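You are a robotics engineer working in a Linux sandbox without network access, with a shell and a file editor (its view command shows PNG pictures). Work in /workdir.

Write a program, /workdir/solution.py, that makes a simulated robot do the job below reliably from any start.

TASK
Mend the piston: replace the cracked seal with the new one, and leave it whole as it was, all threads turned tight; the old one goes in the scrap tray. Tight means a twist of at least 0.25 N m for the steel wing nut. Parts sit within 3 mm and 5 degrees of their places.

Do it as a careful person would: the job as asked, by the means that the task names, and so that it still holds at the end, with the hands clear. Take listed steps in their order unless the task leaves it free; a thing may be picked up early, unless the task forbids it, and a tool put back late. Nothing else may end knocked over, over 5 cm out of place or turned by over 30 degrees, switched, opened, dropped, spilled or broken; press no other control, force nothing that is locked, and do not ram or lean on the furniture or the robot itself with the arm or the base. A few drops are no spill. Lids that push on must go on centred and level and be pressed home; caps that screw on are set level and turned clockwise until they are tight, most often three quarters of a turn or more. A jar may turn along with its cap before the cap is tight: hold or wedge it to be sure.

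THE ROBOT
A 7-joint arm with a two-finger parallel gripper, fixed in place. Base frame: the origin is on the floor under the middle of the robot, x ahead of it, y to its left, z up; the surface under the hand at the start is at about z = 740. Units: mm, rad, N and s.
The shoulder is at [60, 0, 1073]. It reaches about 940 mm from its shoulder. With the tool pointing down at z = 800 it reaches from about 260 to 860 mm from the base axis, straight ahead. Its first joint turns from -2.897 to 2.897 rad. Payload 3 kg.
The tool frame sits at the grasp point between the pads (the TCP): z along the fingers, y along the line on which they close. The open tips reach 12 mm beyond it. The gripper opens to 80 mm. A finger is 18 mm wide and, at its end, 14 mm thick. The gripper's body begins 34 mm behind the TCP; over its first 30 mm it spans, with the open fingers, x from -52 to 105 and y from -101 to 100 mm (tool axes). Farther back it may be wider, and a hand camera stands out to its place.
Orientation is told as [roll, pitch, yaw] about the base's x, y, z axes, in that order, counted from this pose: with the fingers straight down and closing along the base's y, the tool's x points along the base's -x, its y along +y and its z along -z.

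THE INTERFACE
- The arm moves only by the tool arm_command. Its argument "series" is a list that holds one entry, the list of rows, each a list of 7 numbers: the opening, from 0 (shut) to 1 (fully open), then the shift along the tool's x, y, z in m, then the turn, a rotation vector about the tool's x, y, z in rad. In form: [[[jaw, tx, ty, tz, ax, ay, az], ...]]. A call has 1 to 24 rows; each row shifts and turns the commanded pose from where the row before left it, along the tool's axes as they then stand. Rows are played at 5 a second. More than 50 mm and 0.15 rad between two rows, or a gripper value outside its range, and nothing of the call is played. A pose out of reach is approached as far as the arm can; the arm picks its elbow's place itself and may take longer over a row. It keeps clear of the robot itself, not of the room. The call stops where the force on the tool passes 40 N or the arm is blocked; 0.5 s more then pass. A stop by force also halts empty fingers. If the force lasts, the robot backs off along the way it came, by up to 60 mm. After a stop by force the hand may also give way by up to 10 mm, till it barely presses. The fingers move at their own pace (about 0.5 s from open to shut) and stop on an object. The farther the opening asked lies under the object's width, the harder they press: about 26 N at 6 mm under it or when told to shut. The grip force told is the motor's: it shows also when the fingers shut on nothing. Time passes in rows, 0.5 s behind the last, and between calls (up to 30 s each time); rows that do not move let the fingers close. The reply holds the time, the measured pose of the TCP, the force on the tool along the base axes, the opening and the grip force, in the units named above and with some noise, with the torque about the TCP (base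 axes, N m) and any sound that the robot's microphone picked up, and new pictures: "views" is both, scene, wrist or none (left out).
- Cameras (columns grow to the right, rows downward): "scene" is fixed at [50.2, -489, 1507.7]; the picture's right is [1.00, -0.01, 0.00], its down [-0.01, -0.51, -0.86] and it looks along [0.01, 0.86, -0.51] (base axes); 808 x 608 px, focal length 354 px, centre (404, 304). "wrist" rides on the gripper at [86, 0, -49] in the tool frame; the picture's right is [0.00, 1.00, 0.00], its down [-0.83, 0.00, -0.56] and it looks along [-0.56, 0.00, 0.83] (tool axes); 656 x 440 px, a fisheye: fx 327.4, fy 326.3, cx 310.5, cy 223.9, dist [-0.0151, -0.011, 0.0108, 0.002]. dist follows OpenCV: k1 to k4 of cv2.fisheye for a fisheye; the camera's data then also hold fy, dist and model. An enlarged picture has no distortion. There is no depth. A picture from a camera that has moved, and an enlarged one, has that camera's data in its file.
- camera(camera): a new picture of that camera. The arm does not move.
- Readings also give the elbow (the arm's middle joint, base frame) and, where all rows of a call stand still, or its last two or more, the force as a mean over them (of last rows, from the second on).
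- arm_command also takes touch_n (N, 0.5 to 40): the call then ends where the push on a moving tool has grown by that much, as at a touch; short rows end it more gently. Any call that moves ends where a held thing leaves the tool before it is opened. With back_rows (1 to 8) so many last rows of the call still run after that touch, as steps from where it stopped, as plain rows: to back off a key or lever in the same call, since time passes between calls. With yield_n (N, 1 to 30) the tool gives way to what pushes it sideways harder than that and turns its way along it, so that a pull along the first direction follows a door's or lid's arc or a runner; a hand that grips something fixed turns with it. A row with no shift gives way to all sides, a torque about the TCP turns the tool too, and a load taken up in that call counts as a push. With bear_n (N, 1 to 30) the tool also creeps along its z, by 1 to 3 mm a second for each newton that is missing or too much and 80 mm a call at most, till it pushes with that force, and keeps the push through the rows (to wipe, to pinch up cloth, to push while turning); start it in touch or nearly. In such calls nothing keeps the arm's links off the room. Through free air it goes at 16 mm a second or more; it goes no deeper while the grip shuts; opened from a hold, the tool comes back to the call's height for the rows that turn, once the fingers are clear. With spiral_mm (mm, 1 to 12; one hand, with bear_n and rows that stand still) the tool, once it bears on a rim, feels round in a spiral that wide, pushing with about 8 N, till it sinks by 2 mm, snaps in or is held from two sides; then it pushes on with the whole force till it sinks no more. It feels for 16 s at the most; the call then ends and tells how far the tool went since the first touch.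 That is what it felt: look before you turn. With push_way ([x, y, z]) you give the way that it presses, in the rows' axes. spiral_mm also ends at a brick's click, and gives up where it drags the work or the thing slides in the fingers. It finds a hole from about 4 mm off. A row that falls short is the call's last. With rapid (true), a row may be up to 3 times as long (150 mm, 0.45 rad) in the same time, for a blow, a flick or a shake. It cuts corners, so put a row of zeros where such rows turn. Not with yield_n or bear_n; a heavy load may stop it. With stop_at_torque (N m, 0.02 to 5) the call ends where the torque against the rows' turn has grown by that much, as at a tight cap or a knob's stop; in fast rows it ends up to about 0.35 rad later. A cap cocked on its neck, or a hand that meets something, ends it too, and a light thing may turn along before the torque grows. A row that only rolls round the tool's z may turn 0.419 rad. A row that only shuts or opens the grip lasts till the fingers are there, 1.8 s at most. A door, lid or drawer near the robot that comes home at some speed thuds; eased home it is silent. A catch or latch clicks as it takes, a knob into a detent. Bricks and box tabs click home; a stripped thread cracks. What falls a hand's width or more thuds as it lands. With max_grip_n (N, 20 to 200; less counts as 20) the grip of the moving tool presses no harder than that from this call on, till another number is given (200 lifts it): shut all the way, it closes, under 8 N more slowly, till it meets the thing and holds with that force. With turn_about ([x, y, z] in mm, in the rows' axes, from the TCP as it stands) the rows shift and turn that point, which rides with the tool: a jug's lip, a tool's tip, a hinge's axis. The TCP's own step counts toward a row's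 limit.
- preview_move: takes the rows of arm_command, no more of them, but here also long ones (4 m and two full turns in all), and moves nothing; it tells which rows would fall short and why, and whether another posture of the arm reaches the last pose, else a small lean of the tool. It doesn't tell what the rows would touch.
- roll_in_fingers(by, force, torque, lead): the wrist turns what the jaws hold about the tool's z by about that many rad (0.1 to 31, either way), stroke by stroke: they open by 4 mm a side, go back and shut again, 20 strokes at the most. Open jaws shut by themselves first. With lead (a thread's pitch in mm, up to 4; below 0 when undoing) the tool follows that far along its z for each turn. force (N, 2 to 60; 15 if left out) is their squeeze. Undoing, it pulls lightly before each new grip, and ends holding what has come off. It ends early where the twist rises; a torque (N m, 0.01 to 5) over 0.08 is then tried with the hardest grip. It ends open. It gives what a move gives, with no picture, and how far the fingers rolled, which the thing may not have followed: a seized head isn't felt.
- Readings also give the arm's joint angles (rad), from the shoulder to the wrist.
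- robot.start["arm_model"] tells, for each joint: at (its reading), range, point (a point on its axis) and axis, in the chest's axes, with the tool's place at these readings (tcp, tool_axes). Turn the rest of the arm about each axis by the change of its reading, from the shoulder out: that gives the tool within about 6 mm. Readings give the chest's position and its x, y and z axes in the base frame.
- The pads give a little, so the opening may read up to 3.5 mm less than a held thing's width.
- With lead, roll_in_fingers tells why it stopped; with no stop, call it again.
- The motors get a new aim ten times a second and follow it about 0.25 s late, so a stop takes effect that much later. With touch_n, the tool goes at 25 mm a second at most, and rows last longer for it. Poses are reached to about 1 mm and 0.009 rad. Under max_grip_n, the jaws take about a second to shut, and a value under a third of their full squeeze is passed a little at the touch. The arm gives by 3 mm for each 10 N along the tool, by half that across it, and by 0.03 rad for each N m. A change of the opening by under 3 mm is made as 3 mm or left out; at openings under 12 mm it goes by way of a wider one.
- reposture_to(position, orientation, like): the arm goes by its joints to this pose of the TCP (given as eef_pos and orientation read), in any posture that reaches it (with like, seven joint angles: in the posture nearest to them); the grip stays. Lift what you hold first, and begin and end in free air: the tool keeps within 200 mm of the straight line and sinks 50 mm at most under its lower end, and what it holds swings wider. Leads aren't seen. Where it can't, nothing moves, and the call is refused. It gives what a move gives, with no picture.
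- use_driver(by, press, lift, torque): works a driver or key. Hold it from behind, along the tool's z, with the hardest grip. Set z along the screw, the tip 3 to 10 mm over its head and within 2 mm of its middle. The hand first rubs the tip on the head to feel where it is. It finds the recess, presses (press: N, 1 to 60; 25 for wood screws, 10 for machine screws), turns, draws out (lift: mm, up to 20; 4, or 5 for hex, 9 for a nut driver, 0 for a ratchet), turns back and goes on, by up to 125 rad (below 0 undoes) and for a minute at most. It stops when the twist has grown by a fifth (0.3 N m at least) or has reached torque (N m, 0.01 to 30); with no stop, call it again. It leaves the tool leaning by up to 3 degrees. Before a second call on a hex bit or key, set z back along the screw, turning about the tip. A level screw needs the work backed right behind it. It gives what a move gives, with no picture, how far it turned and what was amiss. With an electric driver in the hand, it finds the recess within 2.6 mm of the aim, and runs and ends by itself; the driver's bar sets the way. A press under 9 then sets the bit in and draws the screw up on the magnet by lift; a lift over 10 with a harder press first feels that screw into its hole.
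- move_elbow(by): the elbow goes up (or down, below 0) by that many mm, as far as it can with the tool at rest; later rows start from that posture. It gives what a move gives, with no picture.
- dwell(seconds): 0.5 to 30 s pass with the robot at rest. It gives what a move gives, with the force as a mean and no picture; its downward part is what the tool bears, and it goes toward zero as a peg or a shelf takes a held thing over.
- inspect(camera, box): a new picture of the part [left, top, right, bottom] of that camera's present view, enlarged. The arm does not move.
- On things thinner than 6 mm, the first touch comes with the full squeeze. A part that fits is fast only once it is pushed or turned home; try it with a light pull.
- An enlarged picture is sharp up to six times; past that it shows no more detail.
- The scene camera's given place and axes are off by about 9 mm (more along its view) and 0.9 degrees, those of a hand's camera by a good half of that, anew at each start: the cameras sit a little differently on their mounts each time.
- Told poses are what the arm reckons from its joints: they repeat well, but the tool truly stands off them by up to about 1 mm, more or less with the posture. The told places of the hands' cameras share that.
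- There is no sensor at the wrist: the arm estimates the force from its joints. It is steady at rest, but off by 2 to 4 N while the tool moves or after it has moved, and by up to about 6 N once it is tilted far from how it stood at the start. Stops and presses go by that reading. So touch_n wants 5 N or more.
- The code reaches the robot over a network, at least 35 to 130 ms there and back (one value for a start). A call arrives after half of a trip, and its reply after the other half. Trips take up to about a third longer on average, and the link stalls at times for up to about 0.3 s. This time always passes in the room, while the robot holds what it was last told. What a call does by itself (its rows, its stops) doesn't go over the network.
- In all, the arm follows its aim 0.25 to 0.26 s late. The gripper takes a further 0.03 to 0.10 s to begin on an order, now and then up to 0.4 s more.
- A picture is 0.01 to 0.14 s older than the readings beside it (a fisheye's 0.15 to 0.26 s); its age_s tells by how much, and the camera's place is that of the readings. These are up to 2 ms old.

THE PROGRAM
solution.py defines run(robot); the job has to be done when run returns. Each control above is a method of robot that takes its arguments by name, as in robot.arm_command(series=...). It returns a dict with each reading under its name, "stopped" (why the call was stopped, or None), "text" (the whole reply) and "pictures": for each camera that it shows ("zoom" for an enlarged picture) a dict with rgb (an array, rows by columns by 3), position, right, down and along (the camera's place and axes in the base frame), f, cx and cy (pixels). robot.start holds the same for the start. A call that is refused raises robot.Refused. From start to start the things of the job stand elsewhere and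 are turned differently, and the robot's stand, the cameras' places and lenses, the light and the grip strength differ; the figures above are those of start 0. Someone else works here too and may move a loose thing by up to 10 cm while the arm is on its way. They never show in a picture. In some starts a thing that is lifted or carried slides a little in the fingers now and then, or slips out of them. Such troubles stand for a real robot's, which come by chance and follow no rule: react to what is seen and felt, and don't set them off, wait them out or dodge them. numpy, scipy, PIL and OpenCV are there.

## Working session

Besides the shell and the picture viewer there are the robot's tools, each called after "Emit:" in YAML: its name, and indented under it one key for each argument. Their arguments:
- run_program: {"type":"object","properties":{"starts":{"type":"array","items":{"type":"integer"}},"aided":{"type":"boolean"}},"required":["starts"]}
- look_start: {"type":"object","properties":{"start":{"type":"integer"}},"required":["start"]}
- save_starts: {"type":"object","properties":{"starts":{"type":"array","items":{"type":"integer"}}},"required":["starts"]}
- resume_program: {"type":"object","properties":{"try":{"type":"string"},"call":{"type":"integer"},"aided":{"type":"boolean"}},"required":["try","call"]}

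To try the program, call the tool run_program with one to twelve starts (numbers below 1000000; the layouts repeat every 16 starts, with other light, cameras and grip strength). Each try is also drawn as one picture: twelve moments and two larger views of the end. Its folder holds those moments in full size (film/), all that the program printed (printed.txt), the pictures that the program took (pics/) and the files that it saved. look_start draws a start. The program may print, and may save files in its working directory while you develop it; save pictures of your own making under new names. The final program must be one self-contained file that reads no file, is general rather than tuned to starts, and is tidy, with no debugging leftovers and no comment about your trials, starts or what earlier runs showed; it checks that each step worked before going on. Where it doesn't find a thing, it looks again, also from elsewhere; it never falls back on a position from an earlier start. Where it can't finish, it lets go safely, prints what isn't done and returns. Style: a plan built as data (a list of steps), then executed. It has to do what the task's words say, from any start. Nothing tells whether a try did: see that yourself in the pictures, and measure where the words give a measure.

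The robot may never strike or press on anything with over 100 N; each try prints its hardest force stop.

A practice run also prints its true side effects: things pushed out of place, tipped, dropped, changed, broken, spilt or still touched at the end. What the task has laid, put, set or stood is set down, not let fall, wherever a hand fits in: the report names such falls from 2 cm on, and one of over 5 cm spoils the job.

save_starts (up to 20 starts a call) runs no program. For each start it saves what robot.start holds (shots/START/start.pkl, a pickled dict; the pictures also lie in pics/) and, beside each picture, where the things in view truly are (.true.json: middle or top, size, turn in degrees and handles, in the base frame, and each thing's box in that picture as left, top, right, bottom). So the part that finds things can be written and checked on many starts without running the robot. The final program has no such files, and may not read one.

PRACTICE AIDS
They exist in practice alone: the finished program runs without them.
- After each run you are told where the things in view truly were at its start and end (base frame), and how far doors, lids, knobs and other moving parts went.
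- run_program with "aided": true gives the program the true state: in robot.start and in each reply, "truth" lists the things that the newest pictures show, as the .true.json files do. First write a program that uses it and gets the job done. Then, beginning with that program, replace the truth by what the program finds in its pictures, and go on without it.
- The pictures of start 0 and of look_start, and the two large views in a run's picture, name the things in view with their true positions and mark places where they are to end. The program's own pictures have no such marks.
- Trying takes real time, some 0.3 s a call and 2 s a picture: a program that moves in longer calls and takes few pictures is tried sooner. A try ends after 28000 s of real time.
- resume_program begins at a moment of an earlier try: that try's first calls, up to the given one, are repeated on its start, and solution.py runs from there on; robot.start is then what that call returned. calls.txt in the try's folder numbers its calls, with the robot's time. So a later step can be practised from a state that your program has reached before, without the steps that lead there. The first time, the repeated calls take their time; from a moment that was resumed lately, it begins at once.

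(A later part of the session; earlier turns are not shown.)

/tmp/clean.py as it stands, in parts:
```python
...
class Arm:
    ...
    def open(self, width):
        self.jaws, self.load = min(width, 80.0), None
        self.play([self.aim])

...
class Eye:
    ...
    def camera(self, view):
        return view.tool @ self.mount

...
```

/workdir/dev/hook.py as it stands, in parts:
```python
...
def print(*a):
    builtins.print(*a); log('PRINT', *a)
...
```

Emit:
run_program:
  starts: [3003,3004,3005,3006,3007,3008,3009,3010,3011,3018,3019,3021]
  aided: false

```text
start 3003: the program ran to its end; ended at 596 s after 412 calls; force stops 0; side effects: none; picture: runs/040_start3003/film.png
truly, at the start (base frame, mm): backing plate middle [680.0, -100.0, 813.0], turned -90.0 degrees; new seal middle [491.0, -164.0, 749.0], turned 74.0 degrees; brass follower middle [680.0, -100.0, 835.0], turned -90.0 degrees; steel wing nut middle [680.0, -100.0, 864.0], turned -90.0 degrees; cracked seal middle [680.0, -100.0, 825.0], turned -90.0 degrees; scrap tray top [690.0, 150.0, 744.0], turned -90.0 degrees; scrap tray middle [690.0, 150.0, 754.0], turned -90.0 degrees
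truly, at the end (base frame, mm): backing plate middle [680.0, -100.0, 813.0], turned -90.0 degrees; new seal middle [681.0, -100.0, 825.0], turned 87.0 degrees; brass follower middle [680.0, -100.0, 835.0], turned -76.0 degrees; steel wing nut middle [680.0, -100.0, 864.0], turned -70.0 degrees; cracked seal middle [689.0, 151.0, 753.0], turned -52.0 degrees; scrap tray top [690.0, 150.0, 744.0], turned -90.0 degrees
Trouble: the follower slipped out of the fingers.
Trouble: the fingers did not get hold of the wing nut.
The piston has its new seal, and the cracked one is in the scrap tray.

start 3004: the program ran to its end; ended at 560 s after 394 calls; force stops 0; side effects: none; picture: runs/040_start3004/film.png
truly, at the start (base frame, mm): backing plate middle [658.0, 304.0, 813.0], turned -45.0 degrees; new seal middle [811.0, 248.0, 749.0], turned -21.0 degrees; brass follower middle [658.0, 304.0, 835.0], turned -45.0 degrees; steel wing nut middle [658.0, 304.0, 864.0], turned -45.0 degrees; cracked seal middle [658.0, 304.0, 825.0], turned -45.0 degrees; scrap tray top [634.0, 185.0, 744.0], turned -106.0 degrees
truly, at the end (base frame, mm): backing plate middle [658.0, 304.0, 813.0], turned -45.0 degrees; new seal middle [658.0, 304.0, 825.0], turned -28.0 degrees; brass follower middle [658.0, 305.0, 835.0], turned -40.0 degrees; steel wing nut middle [658.0, 304.0, 864.0], turned -45.0 degrees; cracked seal middle [634.0, 184.0, 753.0], turned -133.0 degrees; scrap tray top [634.0, 185.0, 744.0], turned -106.0 degrees; scrap tray middle [634.0, 185.0, 754.0], turned -106.0 degrees
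The piston has its new seal, and the cracked one is in the scrap tray.

start 3005: the program ran to its end; ended at 628 s after 434 calls; force stops 0; side effects: none; picture: runs/040_start3005/film.png
truly, at the start (base frame, mm): backing plate middle [780.0, -200.0, 813.0], turned -90.0 degrees; new seal middle [849.0, -250.0, 749.0], turned -27.0 degrees; brass follower middle [780.0, -200.0, 835.0], turned -90.0 degrees; steel wing nut middle [780.0, -200.0, 864.0], turned -90.0 degrees; cracked seal middle [780.0, -200.0, 825.0], turned -90.0 degrees; scrap tray top [790.0, 50.0, 744.0], turned -90.0 degrees; scrap tray middle [790.0, 50.0, 754.0], turned -90.0 degrees
truly, at the end (base frame, mm): backing plate middle [780.0, -200.0, 813.0], turned -90.0 degrees; new seal middle [780.0, -200.0, 825.0], turned 170.0 degrees; brass follower middle [780.0, -200.0, 835.0], turned -83.0 degrees; steel wing nut middle [780.0, -200.0, 864.0], turned -90.0 degrees; cracked seal middle [789.0, 49.0, 753.0], turned -40.0 degrees; scrap tray top [790.0, 50.0, 744.0], turned -90.0 degrees; scrap tray middle [790.0, 50.0, 754.0], turned -90.0 degrees
The piston has its new seal, and the cracked one is in the scrap tray.

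start 3006: the program ran to its end; ended at 556 s after 381 calls; force stops 0; side effects: none; picture: runs/040_start3006/film.png
truly, at the start (base frame, mm): backing plate middle [658.0, 445.0, 813.0], turned -45.0 degrees; new seal middle [708.0, 152.0, 749.0], turned -97.0 degrees; brass follower middle [658.0, 445.0, 835.0], turned -45.0 degrees; steel wing nut middle [658.0, 445.0, 864.0], turned -45.0 degrees; cracked seal middle [658.0, 445.0, 825.0], turned -45.0 degrees; scrap tray top [488.0, 629.0, 744.0], turned -45.0 degrees; scrap tray middle [488.0, 629.0, 754.0], turned -45.0 degrees
truly, at the end (base frame, mm): backing plate middle [658.0, 445.0, 813.0], turned -45.0 degrees; new seal middle [658.0, 446.0, 825.0], turned -73.0 degrees; brass follower middle [657.0, 445.0, 835.0], turned -32.0 degrees; steel wing nut middle [658.0, 445.0, 864.0], turned -42.0 degrees; cracked seal middle [488.0, 629.0, 753.0], turned -71.0 degrees; scrap tray top [488.0, 629.0, 744.0], turned -45.0 degrees
The piston has its new seal, and the cracked one is in the scrap tray.

start 3007: the program ran to its end; ended at 599 s after 428 calls; force stops 0; side effects: none; picture: runs/040_start3007/film.png
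truly, at the start (base frame, mm): backing plate middle [693.0, 339.0, 813.0], turned -45.0 degrees; new seal middle [836.0, 238.0, 749.0], turned -74.0 degrees; brass follower middle [693.0, 339.0, 835.0], turned -45.0 degrees; steel wing nut middle [693.0, 339.0, 864.0], turned -45.0 degrees; cracked seal middle [693.0, 339.0, 825.0], turned -45.0 degrees; scrap tray top [523.0, 523.0, 744.0], turned -45.0 degrees
truly, at the end (base frame, mm): backing plate middle [694.0, 340.0, 813.0], turned -45.0 degrees; new seal middle [692.0, 340.0, 825.0], turned -63.0 degrees; brass follower middle [693.0, 340.0, 835.0], turned -40.0 degrees; steel wing nut middle [693.0, 339.0, 864.0], turned -40.0 degrees; cracked seal middle [525.0, 522.0, 753.0], turned 6.0 degrees; scrap tray top [523.0, 523.0, 744.0], turned -45.0 degrees; scrap tray middle [523.0, 523.0, 754.0], turned -45.0 degrees
The piston has its new seal, and the cracked one is in the scrap tray.

start 3008: the program ran to its end; ended at 620 s after 431 calls; force stops 0; side effects: none; picture: runs/040_start3008/film.png
truly, at the start (base frame, mm): backing plate middle [622.0, 481.0, 813.0], turned -45.0 degrees; new seal middle [717.0, 374.0, 749.0], turned 32.0 degrees; brass follower middle [622.0, 481.0, 835.0], turned -45.0 degrees; steel wing nut middle [622.0, 481.0, 864.0], turned -45.0 degrees; cracked seal middle [622.0, 481.0, 825.0], turned -45.0 degrees; scrap tray top [453.0, 665.0, 744.0], turned -45.0 degrees
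truly, at the end (base frame, mm): backing plate middle [622.0, 481.0, 813.0], turned -45.0 degrees; new seal middle [622.0, 481.0, 825.0], turned 73.0 degrees; brass follower middle [622.0, 481.0, 835.0], turned -45.0 degrees; steel wing nut middle [622.0, 481.0, 864.0], turned -47.0 degrees; cracked seal middle [454.0, 665.0, 753.0], turned -11.0 degrees; scrap tray top [453.0, 665.0, 744.0], turned -45.0 degrees
Trouble: the wing nut slipped out of the fingers.
The piston has its new seal, and the cracked one is in the scrap tray.

start 3009: the program ran to its end; ended at 615 s after 464 calls; force stops 0; side effects: none; picture: runs/040_start3009/film.png
truly, at the start (base frame, mm): backing plate middle [622.0, 410.0, 813.0], turned -45.0 degrees; new seal middle [522.0, 312.0, 749.0], turned -25.0 degrees; brass follower middle [622.0, 410.0, 835.0], turned -45.0 degrees; steel wing nut middle [622.0, 410.0, 864.0], turned -45.0 degrees; cracked seal middle [622.0, 410.0, 825.0], turned -45.0 degrees; scrap tray top [452.0, 594.0, 744.0], turned -45.0 degrees
truly, at the end (base frame, mm): backing plate middle [622.0, 410.0, 813.0], turned -45.0 degrees; new seal middle [621.0, 410.0, 825.0], turned -14.0 degrees; brass follower middle [622.0, 411.0, 835.0], turned -44.0 degrees; steel wing nut middle [622.0, 410.0, 864.0], turned -44.0 degrees; cracked seal middle [453.0, 595.0, 753.0], turned -69.0 degrees; scrap tray top [452.0, 594.0, 744.0], turned -45.0 degrees
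Trouble: the new seal is no longer where it was.
The piston has its new seal, and the cracked one is in the scrap tray.

start 3010: the program ran to its end; ended at 600 s after 433 calls; force stops 0; side effects: none; picture: runs/040_start3010/film.png
truly, at the start (base frame, mm): backing plate middle [693.0, 269.0, 813.0], turned -45.0 degrees; new seal middle [650.0, 134.0, 749.0], turned -143.0 degrees; brass follower middle [693.0, 269.0, 835.0], turned -45.0 degrees; steel wing nut middle [693.0, 269.0, 864.0], turned -45.0 degrees; cracked seal middle [693.0, 269.0, 825.0], turned -45.0 degrees; scrap tray top [523.0, 453.0, 744.0], turned -45.0 degrees; scrap tray middle [523.0, 453.0, 754.0], turned -45.0 degrees
truly, at the end (base frame, mm): backing plate middle [693.0, 270.0, 813.0], turned -46.0 degrees; new seal middle [694.0, 268.0, 825.0], turned -148.0 degrees; brass follower middle [693.0, 269.0, 835.0], turned -45.0 degrees; steel wing nut middle [693.0, 269.0, 864.0], turned -48.0 degrees; cracked seal middle [523.0, 452.0, 753.0], turned -53.0 degrees; scrap tray top [523.0, 453.0, 744.0], turned -45.0 degrees; scrap tray middle [523.0, 453.0, 754.0], turned -45.0 degrees
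The piston has its new seal, and the cracked one is in the scrap tray.

start 3011: the program ran to its end; ended at 611 s after 447 calls; force stops 0; side effects: none; picture: runs/040_start3011/film.png
truly, at the start (base frame, mm): backing plate middle [693.0, 340.0, 813.0], turned -45.0 degrees; new seal middle [567.0, 188.0, 749.0], turned -68.0 degrees; brass follower middle [693.0, 340.0, 835.0], turned -45.0 degrees; steel wing nut middle [693.0, 340.0, 864.0], turned -45.0 degrees; cracked seal middle [693.0, 340.0, 825.0], turned -45.0 degrees; scrap tray top [523.0, 523.0, 744.0], turned -45.0 degrees
truly, at the end (base frame, mm): backing plate middle [693.0, 340.0, 813.0], turned -45.0 degrees; new seal middle [694.0, 339.0, 825.0], turned -58.0 degrees; brass follower middle [693.0, 340.0, 835.0], turned -40.0 degrees; steel wing nut middle [693.0, 340.0, 864.0], turned -50.0 degrees; cracked seal middle [525.0, 524.0, 753.0], turned 5.0 degrees; scrap tray top [523.0, 523.0, 744.0], turned -45.0 degrees; scrap tray middle [523.0, 523.0, 754.0], turned -45.0 degrees
Trouble: the follower slipped out of the fingers.
Trouble: the follower slipped out of the fingers.
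Trouble: the new seal is no longer where it was.
The piston has its new seal, and the cracked one is in the scrap tray.

start 3018: the program ran to its end; ended at 568 s after 419 calls; force stops 0; side effects: none; picture: runs/040_start3018/film.png
truly, at the start (base frame, mm): backing plate middle [658.0, 304.0, 813.0], turned -45.0 degrees; new seal middle [597.0, 223.0, 749.0], turned 56.0 degrees; brass follower middle [658.0, 304.0, 835.0], turned -45.0 degrees; steel wing nut middle [658.0, 304.0, 864.0], turned -45.0 degrees; cracked seal middle [658.0, 304.0, 825.0], turned -45.0 degrees; scrap tray top [488.0, 488.0, 744.0], turned -45.0 degrees; scrap tray middle [488.0, 488.0, 754.0], turned -45.0 degrees
truly, at the end (base frame, mm): backing plate middle [658.0, 303.0, 813.0], turned -44.0 degrees; new seal middle [657.0, 304.0, 825.0], turned 60.0 degrees; brass follower middle [657.0, 304.0, 835.0], turned -41.0 degrees; steel wing nut middle [658.0, 304.0, 864.0], turned -43.0 degrees; cracked seal middle [488.0, 489.0, 753.0], turned 7.0 degrees; scrap tray top [488.0, 488.0, 744.0], turned -45.0 degrees; scrap tray middle [488.0, 488.0, 754.0], turned -45.0 degrees
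The piston has its new seal, and the cracked one is in the scrap tray.

start 3019: the program ran to its end; ended at 553 s after 397 calls; force stops 0; side effects: none; picture: runs/040_start3019/film.png
truly, at the start (base frame, mm): backing plate middle [680.0, -100.0, 813.0], turned -90.0 degrees; new seal middle [491.0, -164.0, 749.0], turned 74.0 degrees; brass follower middle [680.0, -100.0, 835.0], turned -90.0 degrees; steel wing nut middle [680.0, -100.0, 864.0], turned -90.0 degrees; cracked seal middle [680.0, -100.0, 825.0], turned -90.0 degrees; scrap tray top [690.0, 150.0, 744.0], turned -90.0 degrees
truly, at the end (base frame, mm): backing plate middle [680.0, -100.0, 813.0], turned -90.0 degrees; new seal middle [680.0, -100.0, 825.0], turned 86.0 degrees; brass follower middle [680.0, -100.0, 835.0], turned -90.0 degrees; steel wing nut middle [680.0, -100.0, 864.0], turned -91.0 degrees; cracked seal middle [690.0, 149.0, 753.0], turned -52.0 degrees; scrap tray top [690.0, 150.0, 744.0], turned -90.0 degrees
The piston has its new seal, and the cracked one is in the scrap tray.

start 3021: the program ran to its end; ended at 735 s after 507 calls; force stops 1, the hardest at 40 N; side effects: none; picture: runs/040_start3021/film.png
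truly, at the start (base frame, mm): backing plate middle [780.0, -200.0, 813.0], turned -90.0 degrees; new seal middle [849.0, -250.0, 749.0], turned -27.0 degrees; brass follower middle [780.0, -200.0, 835.0], turned -90.0 degrees; steel wing nut middle [780.0, -200.0, 864.0], turned -90.0 degrees; cracked seal middle [780.0, -200.0, 825.0], turned -90.0 degrees; scrap tray top [790.0, 50.0, 744.0], turned -90.0 degrees
truly, at the end (base frame, mm): backing plate middle [780.0, -200.0, 813.0], turned -90.0 degrees; new seal middle [779.0, -201.0, 825.0], turned 169.0 degrees; brass follower middle [780.0, -200.0, 835.0], turned -83.0 degrees; steel wing nut middle [780.0, -200.0, 864.0], turned -89.0 degrees; cracked seal middle [791.0, 49.0, 753.0], turned -41.0 degrees; scrap tray top [790.0, 50.0, 744.0], turned -90.0 degrees; scrap tray middle [790.0, 50.0, 754.0], turned -90.0 degrees
Trouble: the wing nut slipped out of the fingers.
Trouble: the arm was stopped (stopped in row 1: the force on the tool passed its limit at 40 N (the readings are from after the stop); the commanded pose is now the measured one).
The piston has its new seal, and the cracked one is in the scrap tray.
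```

```bash
cd /workdir; ls runs/040_start3003 runs/040_start3003/film; tail -60 runs/040_start3003/calls.txt | cut -c1-260
```

```text
runs/040_start3003:
calls.txt
film
film.png
pics
printed.txt
solution.py

runs/040_start3003/film:
00_0s.png
01_27s.png
02_60s.png
03_84s.png
04_109s.png
05_142s.png
06_190s.png
07_236s.png
08_298s.png
09_371s.png
10_484s.png
11_596s.png
353 502.9 s inspect
354 505.8 s arm_command
355 507.1 s arm_command
356 509.4 s arm_command
357 510.6 s arm_command
358 511.6 s dwell
359 511.7 s inspect
360 514.6 s arm_command
361 515.9 s arm_command
362 518.9 s arm_command
363 519.9 s arm_command
364 521.0 s dwell
365 521.1 s inspect
366 523.9 s arm_command
367 525.2 s arm_command
368 527.4 s arm_command
369 529.0 s arm_command
370 530.1 s dwell
371 530.2 s inspect
372 533.1 s arm_command
373 534.5 s arm_command
374 537.0 s arm_command
375 538.6 s arm_command
376 539.7 s dwell
377 539.8 s inspect
378 542.7 s arm_command
379 544.1 s arm_command
380 549.5 s arm_command
381 550.5 s arm_command
382 551.5 s dwell
383 551.6 s inspect
384 554.4 s arm_command
385 555.8 s arm_command
386 563.6 s arm_command
387 564.6 s arm_command
388 565.7 s dwell
389 565.8 s inspect
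390 568.6 s arm_command
391 570.0 s arm_command
392 572.1 s arm_command
393 572.9 s arm_command
394 574.0 s dwell
395 575.2 s dwell
396 576.2 s dwell
397 577.3 s dwell
398 578.4 s dwell
399 579.5 s dwell
400 580.7 s arm_command
401 581.9 s arm_command
402 585.1 s arm_command
403 586.2 s dwell
404 586.2 s inspect
405 586.8 s inspect
406 589.3 s arm_command
407 590.4 s dwell
408 590.5 s inspect
409 592.0 s arm_command
410 593.1 s dwell
411 593.2 s inspect
412 596.2 s arm_command
```

View /workdir/runs/040_start3003/film.png

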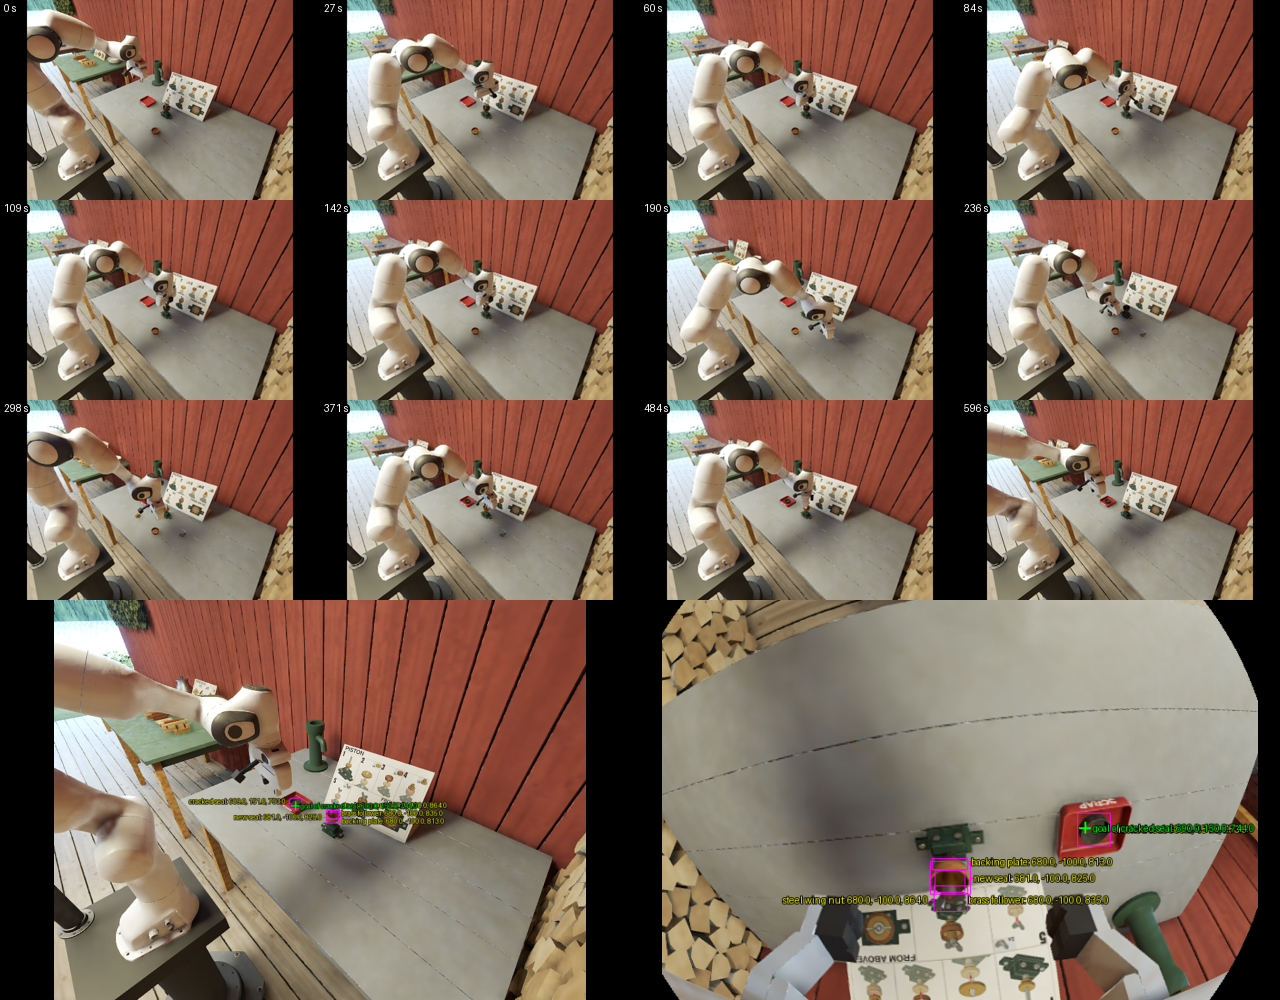

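```bash
cd /workdir; cp solution.py /tmp/final_040.py; cat > solution.py <<'EOF'
import numpy as np
def run(robot):
    def tw():
        r = [robot.dwell(seconds=0.5) for _ in range(6)]
        return np.mean([x["ft_torque"] for x in r], 0).round(3), r[-1]["opening"], r[-1]["orientation"]
    print("start", robot.start["ft_torque"], robot.start["orientation"], robot.start["eef_pos"])
    print("holding", *tw())
    robot.arm_command(series=[[[66/80,0,0,0,0,0,0]]])
    print("released", *tw())
EOF
cat runs/040_start3003/printed.txt; grep -n -B3 -A3 -i stop runs/040_start3021/calls.txt | head
```

```text
Trouble: the follower slipped out of the fingers.
Trouble: the fingers did not get hold of the wing nut.
The piston has its new seal, and the cracked one is in the scrap tray.
```

Emit:
resume_program:
  try: "040_start3003"
  call: 393

```text
start 3003: the program ran to its end; ended at 587 s after 13 calls; force stops 0; side effects: none; picture: runs/041_start3003/film.png
truly, at the start (base frame, mm): backing plate middle [680.0, -100.0, 813.0], turned -90.0 degrees; new seal middle [491.0, -164.0, 749.0], turned 74.0 degrees; brass follower middle [680.0, -100.0, 835.0], turned -90.0 degrees; steel wing nut middle [680.0, -100.0, 864.0], turned -90.0 degrees; cracked seal middle [680.0, -100.0, 825.0], turned -90.0 degrees; scrap tray top [690.0, 150.0, 744.0], turned -90.0 degrees; scrap tray middle [690.0, 150.0, 754.0], turned -90.0 degrees
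truly, at the end (base frame, mm): backing plate middle [680.0, -100.0, 813.0], turned -90.0 degrees; new seal middle [681.0, -100.0, 825.0], turned 87.0 degrees; brass follower middle [680.0, -100.0, 835.0], turned -76.0 degrees; steel wing nut middle [680.0, -100.0, 864.0], turned -70.0 degrees; cracked seal middle [689.0, 151.0, 753.0], turned -52.0 degrees; scrap tray top [690.0, 150.0, 744.0], turned -90.0 degrees; leaflet middle [906.0, -142.0, 873.0], turned -85.0 degrees; scrap tray middle [690.0, 150.0, 754.0], turned -90.0 degrees
start [0.0, -0.31, 0.77] [0.002, 0.0, 1.512] [680.0, -100.7, 864.6]
holding [-0.067 -0.382  0.602] 19.7 [0.001, 0.0, 1.506]
released [ 0.018 -0.272  0.473] 66.0 [0.001, 0.0, 1.506]
```

```bash
cd /workdir; cp /tmp/final_040.py solution.py; cat dev/hook.py; cat dev/lg.sh; ls runs | tail -50 | tr '\n' ' '; ls runs/039_start73456; tail -45 runs/039_start73456/log.txt | cut -c1-220
```

```text
# ======== dev hook
import pickle, time, builtins, traceback
np.set_printoptions(suppress=True, linewidth=220, precision=2)
_L = open('log.txt', 'a'); _S = dict(n=0, job=None, truth={})
def log(*a):
    j = _S['job']; builtins.print('%6.1f' % (j.arm.reading['t'] if j else 0), *a, file=_L, flush=True)
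def print(*a):
    builtins.print(*a); log('PRINT', *a)
def tilt_of(pose): return norm(swing(pose[:3, 2], UP))
def _ps(p):
    return 'None' if p is None else f"{p[:3,3]} yaw {np.degrees(yaw_of(p)):.1f} tilt {np.degrees(tilt_of(p)):.1f}"
def _overlay(view, camera, shape, pose, screens=()):
    ic = inv(camera); pts, t = visible_edges(shape, ic @ pose, view, [(b, ic @ p) for b, p in screens])
    im = view.picture['rgb'][..., ::-1].copy()
    if len(pts):
        px, n = view.project(carry(ic @ pose, pts), t @ (ic @ pose)[:3, :3].T); sc = view.focal[0] / (ic @ pose)[2, 3]
        off, r = view.nearest_edges(px, n, max(.4 * sc, 1.5))
        for q, o, rr in zip(px, off, r): cv2.circle(im, tuple((q * 16).astype(int)), 22, (0, 255, 0) if rr > .2 and abs(o) < max(.3 * sc, 1) else (255, 0, 255), -1, cv2.LINE_AA, 4)
    return im
def _shname(shape):
    for n, s in (('cup', CUP), ('nut', NUT.shape), ('follower', FOLLOWER.shape), ('tray', TRAY.shape)):
        if s is shape: return n
    return 'piston'
_match = match
def match(shape, view, camera, guesses, shifts, step, spread, screens=()):
    t = time.process_time(); pose, share = _match(shape, view, camera, guesses, shifts, step, spread, screens); t = time.process_time() - t
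    _S['n'] += 1; n = '%03d_%s' % (_S['n'], _shname(shape))
    log('  match', n, _ps(pose), 'share %.2f' % share, 'moved', pose[:3, 3] - guesses[0][:3, 3], 'cpu %.1f' % t)
    im = _overlay(view, camera, shape, pose, screens); cv2.putText(im, n + ' %.2f' % share, (5, 25), 0, .8, (255, 255, 0), 2)
    cv2.imwrite('m' + n + '.jpg', im)
    j = _S['job']
    pickle.dump(dict(picture={k: v for k, v in view.picture.items() if k != 'rgb'}, png=cv2.imencode('.png', view.picture['rgb'])[1], tool=view.tool, camera=camera, guesses=guesses, pose=pose, opening=j.arm.opening, piston=j.piston, stack=[p.name for p in j.stack], truth=_S['truth']), open('m' + n + '.pkl', 'wb'))
    return pose, share
_take = Bench.take_in
def take_in(self, view, camera, screens):
    _take(self, view, camera, screens); _S['n'] += 1
    im = np.clip(np.exp(self.tint) * 128, 0, 255).astype(np.uint8)[..., ::-1].copy(); im[~self.seen] //= 6
    im[self.bare] = im[self.bare] * .6 + np.array([100, 0, 0])
    cv2.drawContours(im, cv2.findContours(self.top, cv2.RETR_LIST, cv2.CHAIN_APPROX_NONE)[0], -1, (0, 255, 255), 1)
    im = np.vstack([im[::-1, ::-1], np.zeros((440 - im.shape[0], im.shape[1], 3), np.uint8)])
    cv2.imwrite('w%03d.jpg' % _S['n'], np.hstack([view.picture['rgb'][..., ::-1], im])); log('  wide', _S['n'], view.tool[:3, 3])
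    pickle.dump(dict(picture={k: v for k, v in view.picture.items() if k != 'rgb'}, png=cv2.imencode('.png', view.picture['rgb'])[1], tool=view.tool, camera=camera, opening=_S['job'].arm.opening), open('w%03d.pkl' % _S['n'], 'wb'))
Bench.take_in = take_in
def _wrap(cls, name, show=None):
    f = getattr(cls, name)
    def g(self, *a, **k):
        if show is None: log(name, *[getattr(x, 'name', '') for x in a])
        r = f(self, *a, **k)
        if show: log('  ' + name, show(self, a, r))
        return r
    setattr(cls, name, g)
for _n in ('pick_up', 'take_off', 'set_down', 'grasp', 'unscrew', 'put_on', 'seated', 'recover', 'bring_over', 'lift_out', 'lay_down', 'level_wings'): _wrap(Job, _n)
_mt = lambda e: np.r_[e.mount[:3, 3], 1000 * turn_of(e.mount @ inv(e._m0))]
_wrap(Eye, 'align_on_fingers', lambda s, a, r: _mt(s)); _wrap(Eye, 'align_on', lambda s, a, r: f'{_mt(s)} {_ps(r)}')
_wrap(Scene, 'roomiest', lambda s, a, r: 'none' if r[0] is None else f'{r[0][:3,3]} {np.hstack(yaw_and_lean(r[0]))} room {r[1]:.1f}')
_wrap(Scene, 'free_spot', lambda s, a, r: r); _wrap(Bench, 'spots', lambda s, a, r: f'{a[0]} {[p[:2].round().tolist() for p in r]}')
_wrap(Scene, 'check_grip', lambda s, a, r: f'{s.in_hand[:3,3]} axis {s.in_hand[:3,2]*1000}'); _wrap(Scene, 'has_colour', lambda s, a, r: r) if 0 else 0
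_wrap(Arm, 'twist', lambda s, a, r: '%.2f' % r)
_adjust = adjust
def adjust(sightings, *a):
    x, found = _adjust(sightings, *a)
    if len(sightings) > 1:
        log('  adjust', x, found)
        pickle.dump([dict(picture=v.picture, tool=v.tool) for _, v, _ in sightings], open('cal%d.pkl' % len(sightings), 'wb'))
    return x, found
class _Robot:
    def __init__(s, r): s._r = r; s.start = r.start; s.Refused = r.Refused; s.calls = 0
    def __getattr__(s, n):
        f = getattr(s._r, n)
        def g(**k):
            r = f(**k); s.calls += 1
            t = r.get('truth')
            if t:
                t = t['things'] if isinstance(t, dict) else t
                for x in t:
                    if 'centre' in x:
                        v = (x['centre'], x['yaw'], x['tilt'])
                        if _S['truth'].get(x['name']) != v: log('      TRUE', x['name'], *v)
                        _S['truth'][x['name']] = v
            if n == 'arm_command':
                extra = [l for l in r['text'].split('\n') if l.split(':')[0] not in ('t', 'eef_pos', 'orientation', 'wrist_force', 'ft_torque', 'opening', 'grasp_force', 'joint angles', 'elbow', 'chest position', 'chest axes', 'mean force', "joints allow a turn about the tool's z of")]
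                log('      #%d' % s.calls, len(k['series'][0]), {a: b for a, b in k.items() if a != 'series'} or '', r['eef_pos'], r['orientation'], 'F', r['wrist_force'], 'Tz', r['ft_torque'][2], 'o', r['opening'], [e[:110] for e in extra] or '')
            return r
        return g
_init = Scene.__init__
def _i(self, arm):
    _init(self, arm); _S['job'] = self; self.eye._m0 = self.eye.mount
Scene.__init__ = _i
_attempt = attempt
def attempt(job, action, things=(), goes=12):
    log('=== STEP', action.__name__, *[getattr(t, 'name', '') for t in things]); return _attempt(job, action, things, goes)
_run = run
def run(robot):
    try: _run(_Robot(robot))
    except Exception: log(traceback.format_exc()); raise
    log('END')
#!/bin/bash
# usage: lg.sh run  -> log without plain moves
grep -v "^ *[0-9.]* *#[0-9]* [0-9]*  \[.*o [0-9.]* *$" /workdir/runs/$1/log.txt | cut -c1-${2:-200}
036_start1007 036_start1008 036_start1009 036_start1010 036_start1011 036_start1012 036_start1013 036_start1014 036_start1015 037_start1000 037_start1004 037_start1005 037_start1008 038_start2000 038_start2001 038_start2002 038_start2003 038_start2004 038_start2005 038_start2006 038_start2007 038_start2008 038_start2009 038_start2010 038_start2011 039_start2012 039_start2013 039_start2014 039_start2015 039_start51227 039_start51228 039_start51229 039_start73456 039_start73457 039_start73461 039_start73466 039_start73470 040_start3003 040_start3004 040_start3005 040_start3006 040_start3007 040_start3008 040_start3009 040_start3010 040_start3011 040_start3018 040_start3019 040_start3021 041_start3003 cal2.pkl
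cal5.pkl
calls.txt
film
film.png
log.txt
m003_piston.jpg
m003_piston.pkl
m004_piston.jpg
m004_piston.pkl
m005_piston.jpg
m005_piston.pkl
m006_piston.jpg
m006_piston.pkl
m010_cup.jpg
m010_cup.pkl
m013_tray.jpg
m013_tray.pkl
m014_nut.jpg
m014_nut.pkl
m015_nut.jpg
m015_nut.pkl
m016_nut.jpg
m016_nut.pkl
m017_nut.jpg
m017_nut.pkl
m018_nut.jpg
m018_nut.pkl
m019_nut.jpg
m019_nut.pkl
m020_nut.jpg
m020_nut.pkl
m021_nut.jpg
m021_nut.pkl
m022_nut.jpg
m022_nut.pkl
m023_nut.jpg
m023_nut.pkl
m024_nut.jpg
m024_nut.pkl
m025_nut.jpg
m025_nut.pkl
m026_nut.jpg
m026_nut.pkl
m027_nut.jpg
m027_nut.pkl
m029_nut.jpg
m029_nut.pkl
m030_nut.jpg
m030_nut.pkl
m031_follower.jpg
m031_follower.pkl
m032_follower.jpg
m032_follower.pkl
m034_follower.jpg
m034_follower.pkl
m035_follower.jpg
m035_follower.pkl
m036_cup.jpg
m036_cup.pkl
m037_cup.jpg
m037_cup.pkl
m038_tray.jpg
m038_tray.pkl
m039_cup.jpg
m039_cup.pkl
m040_tray.jpg
m040_tray.pkl
m041_cup.jpg
m041_cup.pkl
m042_cup.jpg
m042_cup.pkl
m043_cup.jpg
m043_cup.pkl
m044_cup.jpg
m044_cup.pkl
m045_cup.jpg
m045_cup.pkl
m046_cup.jpg
m046_cup.pkl
m047_follower.jpg
m047_follower.pkl
m048_follower.jpg
m048_follower.pkl
m049_follower.jpg
m049_follower.pkl
m050_follower.jpg
m050_follower.pkl
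m051_follower.jpg
m051_follower.pkl
m052_nut.jpg
m052_nut.pkl
m053_nut.jpg
m053_nut.pkl
m054_nut.jpg
m054_nut.pkl
m055_nut.jpg
m055_nut.pkl
m056_nut.jpg
m056_nut.pkl
m057_nut.jpg
m057_nut.pkl
m058_nut.jpg
m058_nut.pkl
m059_nut.jpg
m059_nut.pkl
m060_nut.jpg
m060_nut.pkl
m061_nut.jpg
m061_nut.pkl
m062_nut.jpg
m062_nut.pkl
m063_nut.jpg
m063_nut.pkl
m064_nut.jpg
m064_nut.pkl
m065_nut.jpg
m065_nut.pkl
m066_nut.jpg
m066_nut.pkl
m067_nut.jpg
m067_nut.pkl
m068_nut.jpg
m068_nut.pkl
m069_nut.jpg
m069_nut.pkl
m070_nut.jpg
m070_nut.pkl
m071_nut.jpg
m071_nut.pkl
m072_nut.jpg
m072_nut.pkl
m073_cup.jpg
m073_cup.pkl
m074_tray.jpg
m074_tray.pkl
pics
printed.txt
solution.py
w001.jpg
w001.pkl
w002.jpg
w002.pkl
w007.jpg
w007.pkl
w008.jpg
w008.pkl
w009.jpg
w009.pkl
w011.jpg
w011.pkl
w012.jpg
w012.pkl
w028.jpg
w028.pkl
w033.jpg
w033.pkl
 517.0       #369 2  [623.0, 481.4, 864.8] [0.0, -0.002, -2.669] F [-0.7, 1.8, 0.5] Tz -0.01 o 21.0 
 518.4       #370 24 {'stop_at_torque': 0.4} [621.6, 480.4, 864.3] [-0.003, 0.0, 0.466] F [-4.6, -2.7, 1.9] Tz 0.15 o 21.0 
 525.8       #371 1  [621.7, 480.5, 864.5] [-0.004, 0.0, 0.463] F [-0.5, 0.2, 1.8] Tz 0.13 o 66.0 
 528.5   match 070_nut [622.24 480.8  850.07] yaw 26.3 tilt 0.2 share 0.92 moved [0.07 0.02 0.13] cpu 0.4
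 528.5       #374 9  [622.6, 481.0, 865.4] [0.005, 0.0, -2.672] F [-2.5, -1.6, -0.3] Tz 0.12 o 66.0 
 531.4       #375 2  [622.7, 480.8, 865.2] [0.004, 0.0, -2.677] F [-2.7, -0.1, -0.7] Tz 0.02 o 21.0 
 532.7       #376 24 {'stop_at_torque': 0.4} [623.0, 480.0, 864.8] [0.0, 0.002, 2.349] F [-2.8, -0.7, 2.1] Tz -0.07 o 19.8 ['stopped in row 11: the torque grew by the amount asked; the commanded pose is now the measured 
 536.5       #377 1  [622.9, 480.0, 864.8] [0.0, 0.002, 2.308] F [-2.1, -0.4, 1.6] Tz 0.55 o 19.8 
 537.3   twist 0.30
 537.3       #384 1  [622.9, 480.0, 864.8] [0.002, 0.0, 2.246] F [-3.4, -1.4, 1.5] Tz 0.56 o 19.8 
 544.4   twist 0.37
 544.4       #391 1  [622.9, 479.9, 864.8] [0.002, 0.0, 2.189] F [-2.4, 0.8, 0.4] Tz 0.43 o 19.8 
 551.5   twist 0.24
 551.5       #398 1  [622.8, 479.8, 864.7] [0.002, 0.0, 2.133] F [-1.6, 0.5, 0.4] Tz 0.41 o 19.8 
 558.6       #399 1  [622.6, 480.0, 864.7] [0.002, 0.0, 2.07] F [-2.1, 1.0, 0.3] Tz 0.56 o 20.0 
 559.3   twist 0.46
 559.3       #406 1  [622.7, 479.8, 864.6] [0.0, 0.0, 2.01] F [-2.1, 1.1, 1.2] Tz 0.47 o 20.2 
 566.4   twist 0.34
 566.4       #413 1  [622.6, 479.8, 864.6] [0.0, 0.0, 1.95] F [-1.8, 0.3, 1.1] Tz 0.48 o 20.5 
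 573.5   twist 0.33
 573.5       #420 1  [622.5, 479.9, 864.6] [0.0, 0.0, 1.887] F [-0.8, 0.1, 1.0] Tz 0.31 o 20.8 
 580.6       #421 1  [622.4, 480.0, 864.4] [0.0, 0.0, 1.829] F [-1.2, -0.1, 1.6] Tz 0.4 o 21.0 
 581.3       #422 1  [622.2, 480.6, 864.6] [0.002, 0.0, 1.772] F [1.1, 1.4, 0.9] Tz 0.5 o 21.0 
 582.1   twist 0.37
 582.1       #429 1  [622.1, 480.7, 864.7] [-0.002, -0.002, 1.721] F [1.8, 2.0, 1.5] Tz 0.83 o 21.0 
 589.3   twist 0.44
 589.3       #436 1  [622.1, 480.8, 864.7] [-0.002, 0.002, 1.66] F [3.2, 3.0, 2.2] Tz 0.63 o 21.2 
 596.4   twist 0.58
 596.4       #443 1  [622.3, 480.3, 864.6] [-0.003, 0.0, 1.649] F [-1.2, -1.9, 2.0] Tz 0.04 o 65.5 
 604.1 === STEP inspect_piston
 604.1       #444 3  [621.9, 479.7, 919.7] [-0.002, 0.0, 1.634] F [0.1, 0.1, 0.3] Tz 0.01 o 65.5 
 605.3       #445 7  [622.5, 480.8, 920.3] [0.002, -0.004, 0.709] F [-2.5, -1.3, -0.9] Tz 0.06 o 65.5 
 608.3   match 071_nut [622.17 480.83 849.89] yaw -88.8 tilt 0.1 share 0.39 moved [-0.    0.05 -0.74] cpu 0.5
 608.3   match 072_nut [622.18 480.81 849.74] yaw 138.1 tilt 0.0 share 0.80 moved [ 0.02  0.03 -5.16] cpu 0.7
 608.3 === STEP inspect_tray
 608.3   roomiest [452.51 663.94 919.9 ] [ 1.04  0.   -0.    0.  ] room 22.0
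 608.3       #449 6  [451.5, 662.1, 920.7] [-0.003, 0.0, 1.042] F [0.5, -1.8, 1.0] Tz 0.11 o 65.5 
 612.5   match 073_cup [452.65 664.27 744.15] yaw -0.2 tilt 0.0 share 0.91 moved [0.13 0.33 4.25] cpu 0.8
 612.5   roomiest [452.83 664.16 919.9 ] [ 1.04  0.   -0.    0.  ] room 22.0
 612.5       #452 1  [450.7, 663.0, 920.3] [0.0, 0.0, 1.042] F [0.5, -1.1, 1.1] Tz 0.2 o 65.5 
 615.4   match 074_tray [452.37 664.26 739.95] yaw 135.1 tilt 0.0 share 0.84 moved [-0.46  0.1   0.05] cpu 0.7
 615.4 === STEP stand_clear
 615.4       #455 10  [433.2, 316.6, 1070.1] [0.005, -0.004, 0.716] F [-1.4, 0.2, 0.8] Tz -0.01 o 65.5 
 618.8 PRINT The piston has its new seal, and the cracked one is in the scrap tray.
 618.8 END
```

```bash
cd /workdir; cat > dev/t40.py <<'EOF'
import re, glob, numpy as np
for d in sorted(glob.glob('runs/03[3-9]_*')):
    try: L = open(d + '/log.txt').read().split('\n')
    except OSError: continue
    i = [k for k, l in enumerate(L) if 'STEP tighten' in l]; j = [k for k, l in enumerate(L) if 'STEP inspect_piston' in l]
    if not i or not j: continue
    seg = L[i[0]:j[0]]
    tw = [float(l.split()[-1]) for l in seg if ' twist ' in l]
    rel = [float(re.search(r'Tz (\S+)', l).group(1)) for l in seg if 'Tz' in l and re.search(r' o 6\d', l)]
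    y0 = [float(re.search(r'yaw (\S+)', l).group(1)) for l in L if 'align_on ' in l]
    y1 = [float(re.search(r'yaw (\S+)', l).group(1)) for l in L[j[0]:] if '_nut' in l]
    op = [float(re.search(r' o (\S+)', l).group(1)) for l in seg if 'Tz' in l]
    print(d[5:], 'n', len(tw), 'last %.2f' % tw[-1], 'release %.2f' % rel[-1], 'open mean %.2f sd %.2f' % (np.mean(rel), np.std(rel)), 'dyaw %.0f' % ((y1[-1] - y0[-1] + 90) % 180 - 90), 'o', op[-2], tw)
EOF
python3 dev/t40.py | cut -c1-200
```

```text
034_start304 n 8 last 0.59 release 0.16 open mean 0.19 sd 0.10 dyaw -7 o 21.1 [0.46, 0.5, 0.53, 0.4, 0.19, 0.41, 0.39, 0.59]
034_start305 n 2 last 0.60 release 0.22 open mean 0.14 sd 0.09 dyaw -1 o 19.9 [0.44, 0.6]
034_start306 n 6 last 0.77 release -0.02 open mean 0.03 sd 0.10 dyaw -17 o 21.8 [0.4, 0.31, 0.53, 0.49, 0.53, 0.77]
034_start307 n 7 last 0.79 release 0.03 open mean -0.01 sd 0.05 dyaw -14 o 21.1 [0.31, 0.25, 0.3, 0.46, 0.49, 0.57, 0.79]
034_start308 n 5 last 0.72 release 0.04 open mean -0.00 sd 0.06 dyaw -11 o 21.2 [0.26, 0.33, 0.5, 0.35, 0.72]
034_start309 n 4 last 0.64 release 0.07 open mean 0.14 sd 0.07 dyaw -5 o 21.1 [0.35, 0.3, 0.48, 0.64]
034_start310 n 3 last 0.58 release -0.09 open mean -0.02 sd 0.09 dyaw -12 o 21.5 [0.32, 0.31, 0.58]
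034_start311 n 8 last 0.74 release -0.02 open mean 0.02 sd 0.08 dyaw -10 o 21.1 [0.42, 0.34, 0.19, 0.26, 0.28, 0.33, 0.54, 0.74]
035_start1000 n 5 last 0.64 release 0.20 open mean 0.06 sd 0.07 dyaw 1 o 21.4 [0.33, 0.26, 0.35, 0.58, 0.64]
035_start1001 n 2 last 0.75 release 0.08 open mean 0.07 sd 0.08 dyaw -0 o 21.4 [0.34, 0.75]
035_start1002 n 7 last 0.66 release 0.15 open mean 0.03 sd 0.10 dyaw -1 o 21.2 [0.2, 0.24, 0.31, 0.54, 0.54, 0.53, 0.66]
035_start1003 n 5 last 0.59 release 0.19 open mean 0.05 sd 0.07 dyaw 6 o 21.1 [0.4, 0.4, 0.22, 0.34, 0.59]
035_start312 n 5 last 0.70 release -0.19 open mean -0.15 sd 0.06 dyaw -9 o 21.3 [0.45, 0.35, 0.33, 0.55, 0.7]
035_start313 n 7 last 0.63 release -0.08 open mean -0.10 sd 0.08 dyaw -4 o 21.1 [0.2, 0.21, 0.26, 0.31, 0.47, 0.55, 0.63]
035_start314 n 4 last 0.62 release 0.11 open mean 0.05 sd 0.09 dyaw 10 o 21.4 [0.42, 0.33, 0.49, 0.62]
035_start315 n 4 last 0.66 release 0.10 open mean 0.06 sd 0.11 dyaw 1 o 21.4 [0.48, 0.47, 0.46, 0.66]
035_start316 n 5 last 0.62 release 0.00 open mean 0.05 sd 0.08 dyaw -1 o 21.4 [0.35, 0.4, 0.5, 0.51, 0.62]
035_start317 n 3 last 0.65 release -0.12 open mean -0.01 sd 0.06 dyaw 2 o 21.4 [0.31, 0.48, 0.65]
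035_start318 n 7 last 0.62 release -0.02 open mean 0.03 sd 0.06 dyaw -2 o 21.3 [0.19, 0.17, 0.24, 0.35, 0.31, 0.47, 0.62]
035_start319 n 2 last 0.60 release 0.13 open mean 0.14 sd 0.05 dyaw 3 o 21.5 [0.36, 0.6]
036_start1005 n 8 last 0.70 release -0.06 open mean 0.07 sd 0.07 dyaw -4 o 21.4 [0.27, 0.32, 0.33, 0.4, 0.37, 0.52, 0.55, 0.7]
036_start1006 n 5 last 0.61 release 0.15 open mean 0.09 sd 0.05 dyaw -6 o 21.3 [0.21, 0.38, 0.27, 0.43, 0.61]
036_start1007 n 6 last 0.66 release -0.15 open mean -0.01 sd 0.10 dyaw -5 o 21.3 [0.32, 0.28, 0.44, 0.33, 0.46, 0.66]
036_start1008 n 4 last 0.61 release -0.07 open mean -0.07 sd 0.09 dyaw -3 o 21.6 [0.25, 0.4, 0.45, 0.61]
036_start1009 n 5 last 0.73 release 0.19 open mean 0.10 sd 0.10 dyaw 4 o 21.1 [0.29, 0.31, 0.44, 0.55, 0.73]
036_start1010 n 5 last 0.69 release 0.11 open mean 0.05 sd 0.04 dyaw 3 o 21.4 [0.39, 0.44, 0.44, 0.47, 0.69]
036_start1011 n 4 last 0.62 release 0.01 open mean -0.07 sd 0.06 dyaw -2 o 21.3 [0.22, 0.38, 0.44, 0.62]
036_start1012 n 9 last 0.69 release 0.00 open mean 0.04 sd 0.11 dyaw -3 o 21.2 [0.19, 0.22, 0.27, 0.28, 0.29, 0.48, 0.46, 0.47, 0.69]
036_start1013 n 4 last 0.70 release 0.20 open mean -0.02 sd 0.09 dyaw 8 o 21.1 [0.31, 0.28, 0.58, 0.7]
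036_start1014 n 10 last 0.81 release 0.10 open mean 0.08 sd 0.06 dyaw -4 o 21.4 [0.29, 0.35, 0.22, 0.23, 0.24, 0.25, 0.45, 0.49, 0.51, 0.81]
036_start1015 n 2 last 0.61 release 0.15 open mean 0.04 sd 0.10 dyaw 5 o 21.3 [0.36, 0.61]
037_start1000 n 3 last 0.81 release 0.13 open mean 0.08 sd 0.07 dyaw -2 o 21.4 [0.37, 0.49, 0.81]
037_start1004 n 5 last 0.78 release -0.04 open mean 0.01 sd 0.06 dyaw -2 o 21.4 [0.21, 0.38, 0.52, 0.55, 0.78]
037_start1005 n 6 last 0.58 release 0.07 open mean 0.09 sd 0.10 dyaw 1 o 21.2 [0.34, 0.23, 0.26, 0.47, 0.45, 0.58]
037_start1008 n 4 last 0.67 release -0.18 open mean -0.07 sd 0.11 dyaw -8 o 21.8 [0.26, 0.24, 0.46, 0.67]
038_start2000 n 8 last 0.62 release 0.04 open mean 0.02 sd 0.07 dyaw -0 o 21.2 [0.23, 0.26, 0.19, 0.22, 0.4, 0.53, 0.58, 0.62]
038_start2001 n 7 last 0.70 release 0.07 open mean -0.02 sd 0.08 dyaw -3 o 21.2 [0.25, 0.25, 0.26, 0.41, 0.47, 0.53, 0.7]
038_start2002 n 9 last 0.74 release -0.08 open mean -0.09 sd 0.08 dyaw -7 o 21.3 [0.23, 0.21, 0.33, 0.12, 0.39, 0.53, 0.46, 0.57, 0.74]
038_start2003 n 5 last 0.61 release -0.02 open mean -0.01 sd 0.05 dyaw 0 o 21.6 [0.2, 0.31, 0.39, 0.51, 0.61]
038_start2004 n 5 last 0.75 release 0.08 open mean 0.07 sd 0.08 dyaw 3 o 21.4 [0.2, 0.29, 0.53, 0.38, 0.75]
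038_start2005 n 9 last 0.64 release 0.08 open mean 0.08 sd 0.05 dyaw 9 o 21.3 [0.4, 0.37, 0.32, 0.24, 0.3, 0.36, 0.48, 0.53, 0.64]
038_start2006 n 4 last 0.59 release -0.07 open mean -0.03 sd 0.07 dyaw -3 o 21.4 [0.2, 0.41, 0.45, 0.59]
038_start2007 n 5 last 0.64 release -0.16 open mean -0.12 sd 0.05 dyaw -9 o 21.7 [0.35, 0.41, 0.47, 0.54, 0.64]
038_start2008 n 6 last 0.64 release -0.05 open mean -0.04 sd 0.06 dyaw -4 o 21.3 [0.27, 0.33, 0.38, 0.44, 0.34, 0.64]
038_start2009 n 7 last 0.68 release 0.09 open mean 0.05 sd 0.06 dyaw -3 o 21.4 [0.33, 0.31, 0.3, 0.43, 0.43, 0.55, 0.68]
038_start2010 n 7 last 0.77 release 0.08 open mean 0.03 sd 0.08 dyaw -5 o 21.5 [0.28, 0.43, 0.43, 0.51, 0.56, 0.58, 0.77]
038_start2011 n 5 last 0.59 release -0.12 open mean -0.05 sd 0.06 dyaw -0 o 21.5 [0.21, 0.27, 0.46, 0.43, 0.59]
039_start2012 n 4 last 0.59 release 0.04 open mean -0.07 sd 0.06 dyaw -2 o 21.4 [0.34, 0.4, 0.34, 0.59]
039_start2013 n 12 last 0.67 release 0.08 open mean 0.07 sd 0.06 dyaw -2 o 21.4 [0.34, 0.3, 0.34, 0.31, 0.38, 0.37, 0.26, 0.33, 0.34, 0.46, 0.56, 0.67]
039_start2014 n 6 last 0.60 release -0.03 open mean 0.02 sd 0.06 dyaw -3 o 21.6 [0.34, 0.33, 0.35, 0.45, 0.46, 0.6]
039_start2015 n 9 last 0.59 release 0.12 open mean 0.11 sd 0.10 dyaw -0 o 21.1 [0.45, 0.41, 0.36, 0.35, 0.25, 0.26, 0.39, 0.45, 0.59]
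039_start51227 n 2 last 0.67 release 0.12 open mean 0.08 sd 0.09 dyaw 3 o 21.4 [0.38, 0.67]
039_start51228 n 5 last 0.63 release 0.00 open mean 0.00 sd 0.05 dyaw -2 o 21.5 [0.32, 0.4, 0.28, 0.49, 0.63]
039_start51229 n 5 last 0.72 release 0.01 open mean 0.04 sd 0.05 dyaw -1 o 21.4 [0.24, 0.34, 0.35, 0.57, 0.72]
039_start73456 n 9 last 0.58 release 0.04 open mean 0.07 sd 0.12 dyaw 3 o 21.2 [0.3, 0.37, 0.24, 0.46, 0.34, 0.33, 0.37, 0.44, 0.58]
039_start73457 n 3 last 0.66 release -0.02 open mean 0.06 sd 0.11 dyaw -2 o 21.5 [0.21, 0.5, 0.66]
039_start73461 n 3 last 0.70 release 0.04 open mean 0.02 sd 0.05 dyaw -7 o 21.5 [0.48, 0.46, 0.7]
039_start73466 n 5 last 0.59 release -0.04 open mean -0.03 sd 0.07 dyaw -4 o 21.1 [0.33, 0.49, 0.48, 0.56, 0.59]
039_start73470 n 8 last 0.68 release 0.16 open mean 0.11 sd 0.07 dyaw 1 o 21.3 [0.26, 0.46, 0.37, 0.42, 0.32, 0.53, 0.45, 0.68]
```

```bash
cd /workdir; cat > solution.py <<'EOF'
import numpy as np
def run(robot):
    def tz(n):
        return np.array([robot.dwell(seconds=0.5)["ft_torque"][2] for _ in range(n)])
    def nut():
        t = robot.camera(camera="wrist")["truth"]; t = t["things"] if isinstance(t, dict) else t
        return [x["yaw"] for x in t if "nut" in x["name"]]
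    def cmd(j, a=0, n=1):
        return robot.arm_command(series=[[[j, 0, 0, 0, 0, 0, a]] * n])
    print("held", tz(10), nut())
    cmd(66 / 80)
    print("open", tz(50), nut())
    cmd(0, 0, 2)
    print("regrip", tz(6).mean().round(2))
    for k in range(16):
        r = cmd(0, 0.06)
        print(k, r["orientation"][2], r["opening"], tz(6).mean().round(2), nut())
        if k > 3 and r["opening"] > 21 and r["ft_torque"][2] > 1.1: break
    cmd(66 / 80)
    print("open", tz(30), nut())
EOF
```

```text
(no output)
```

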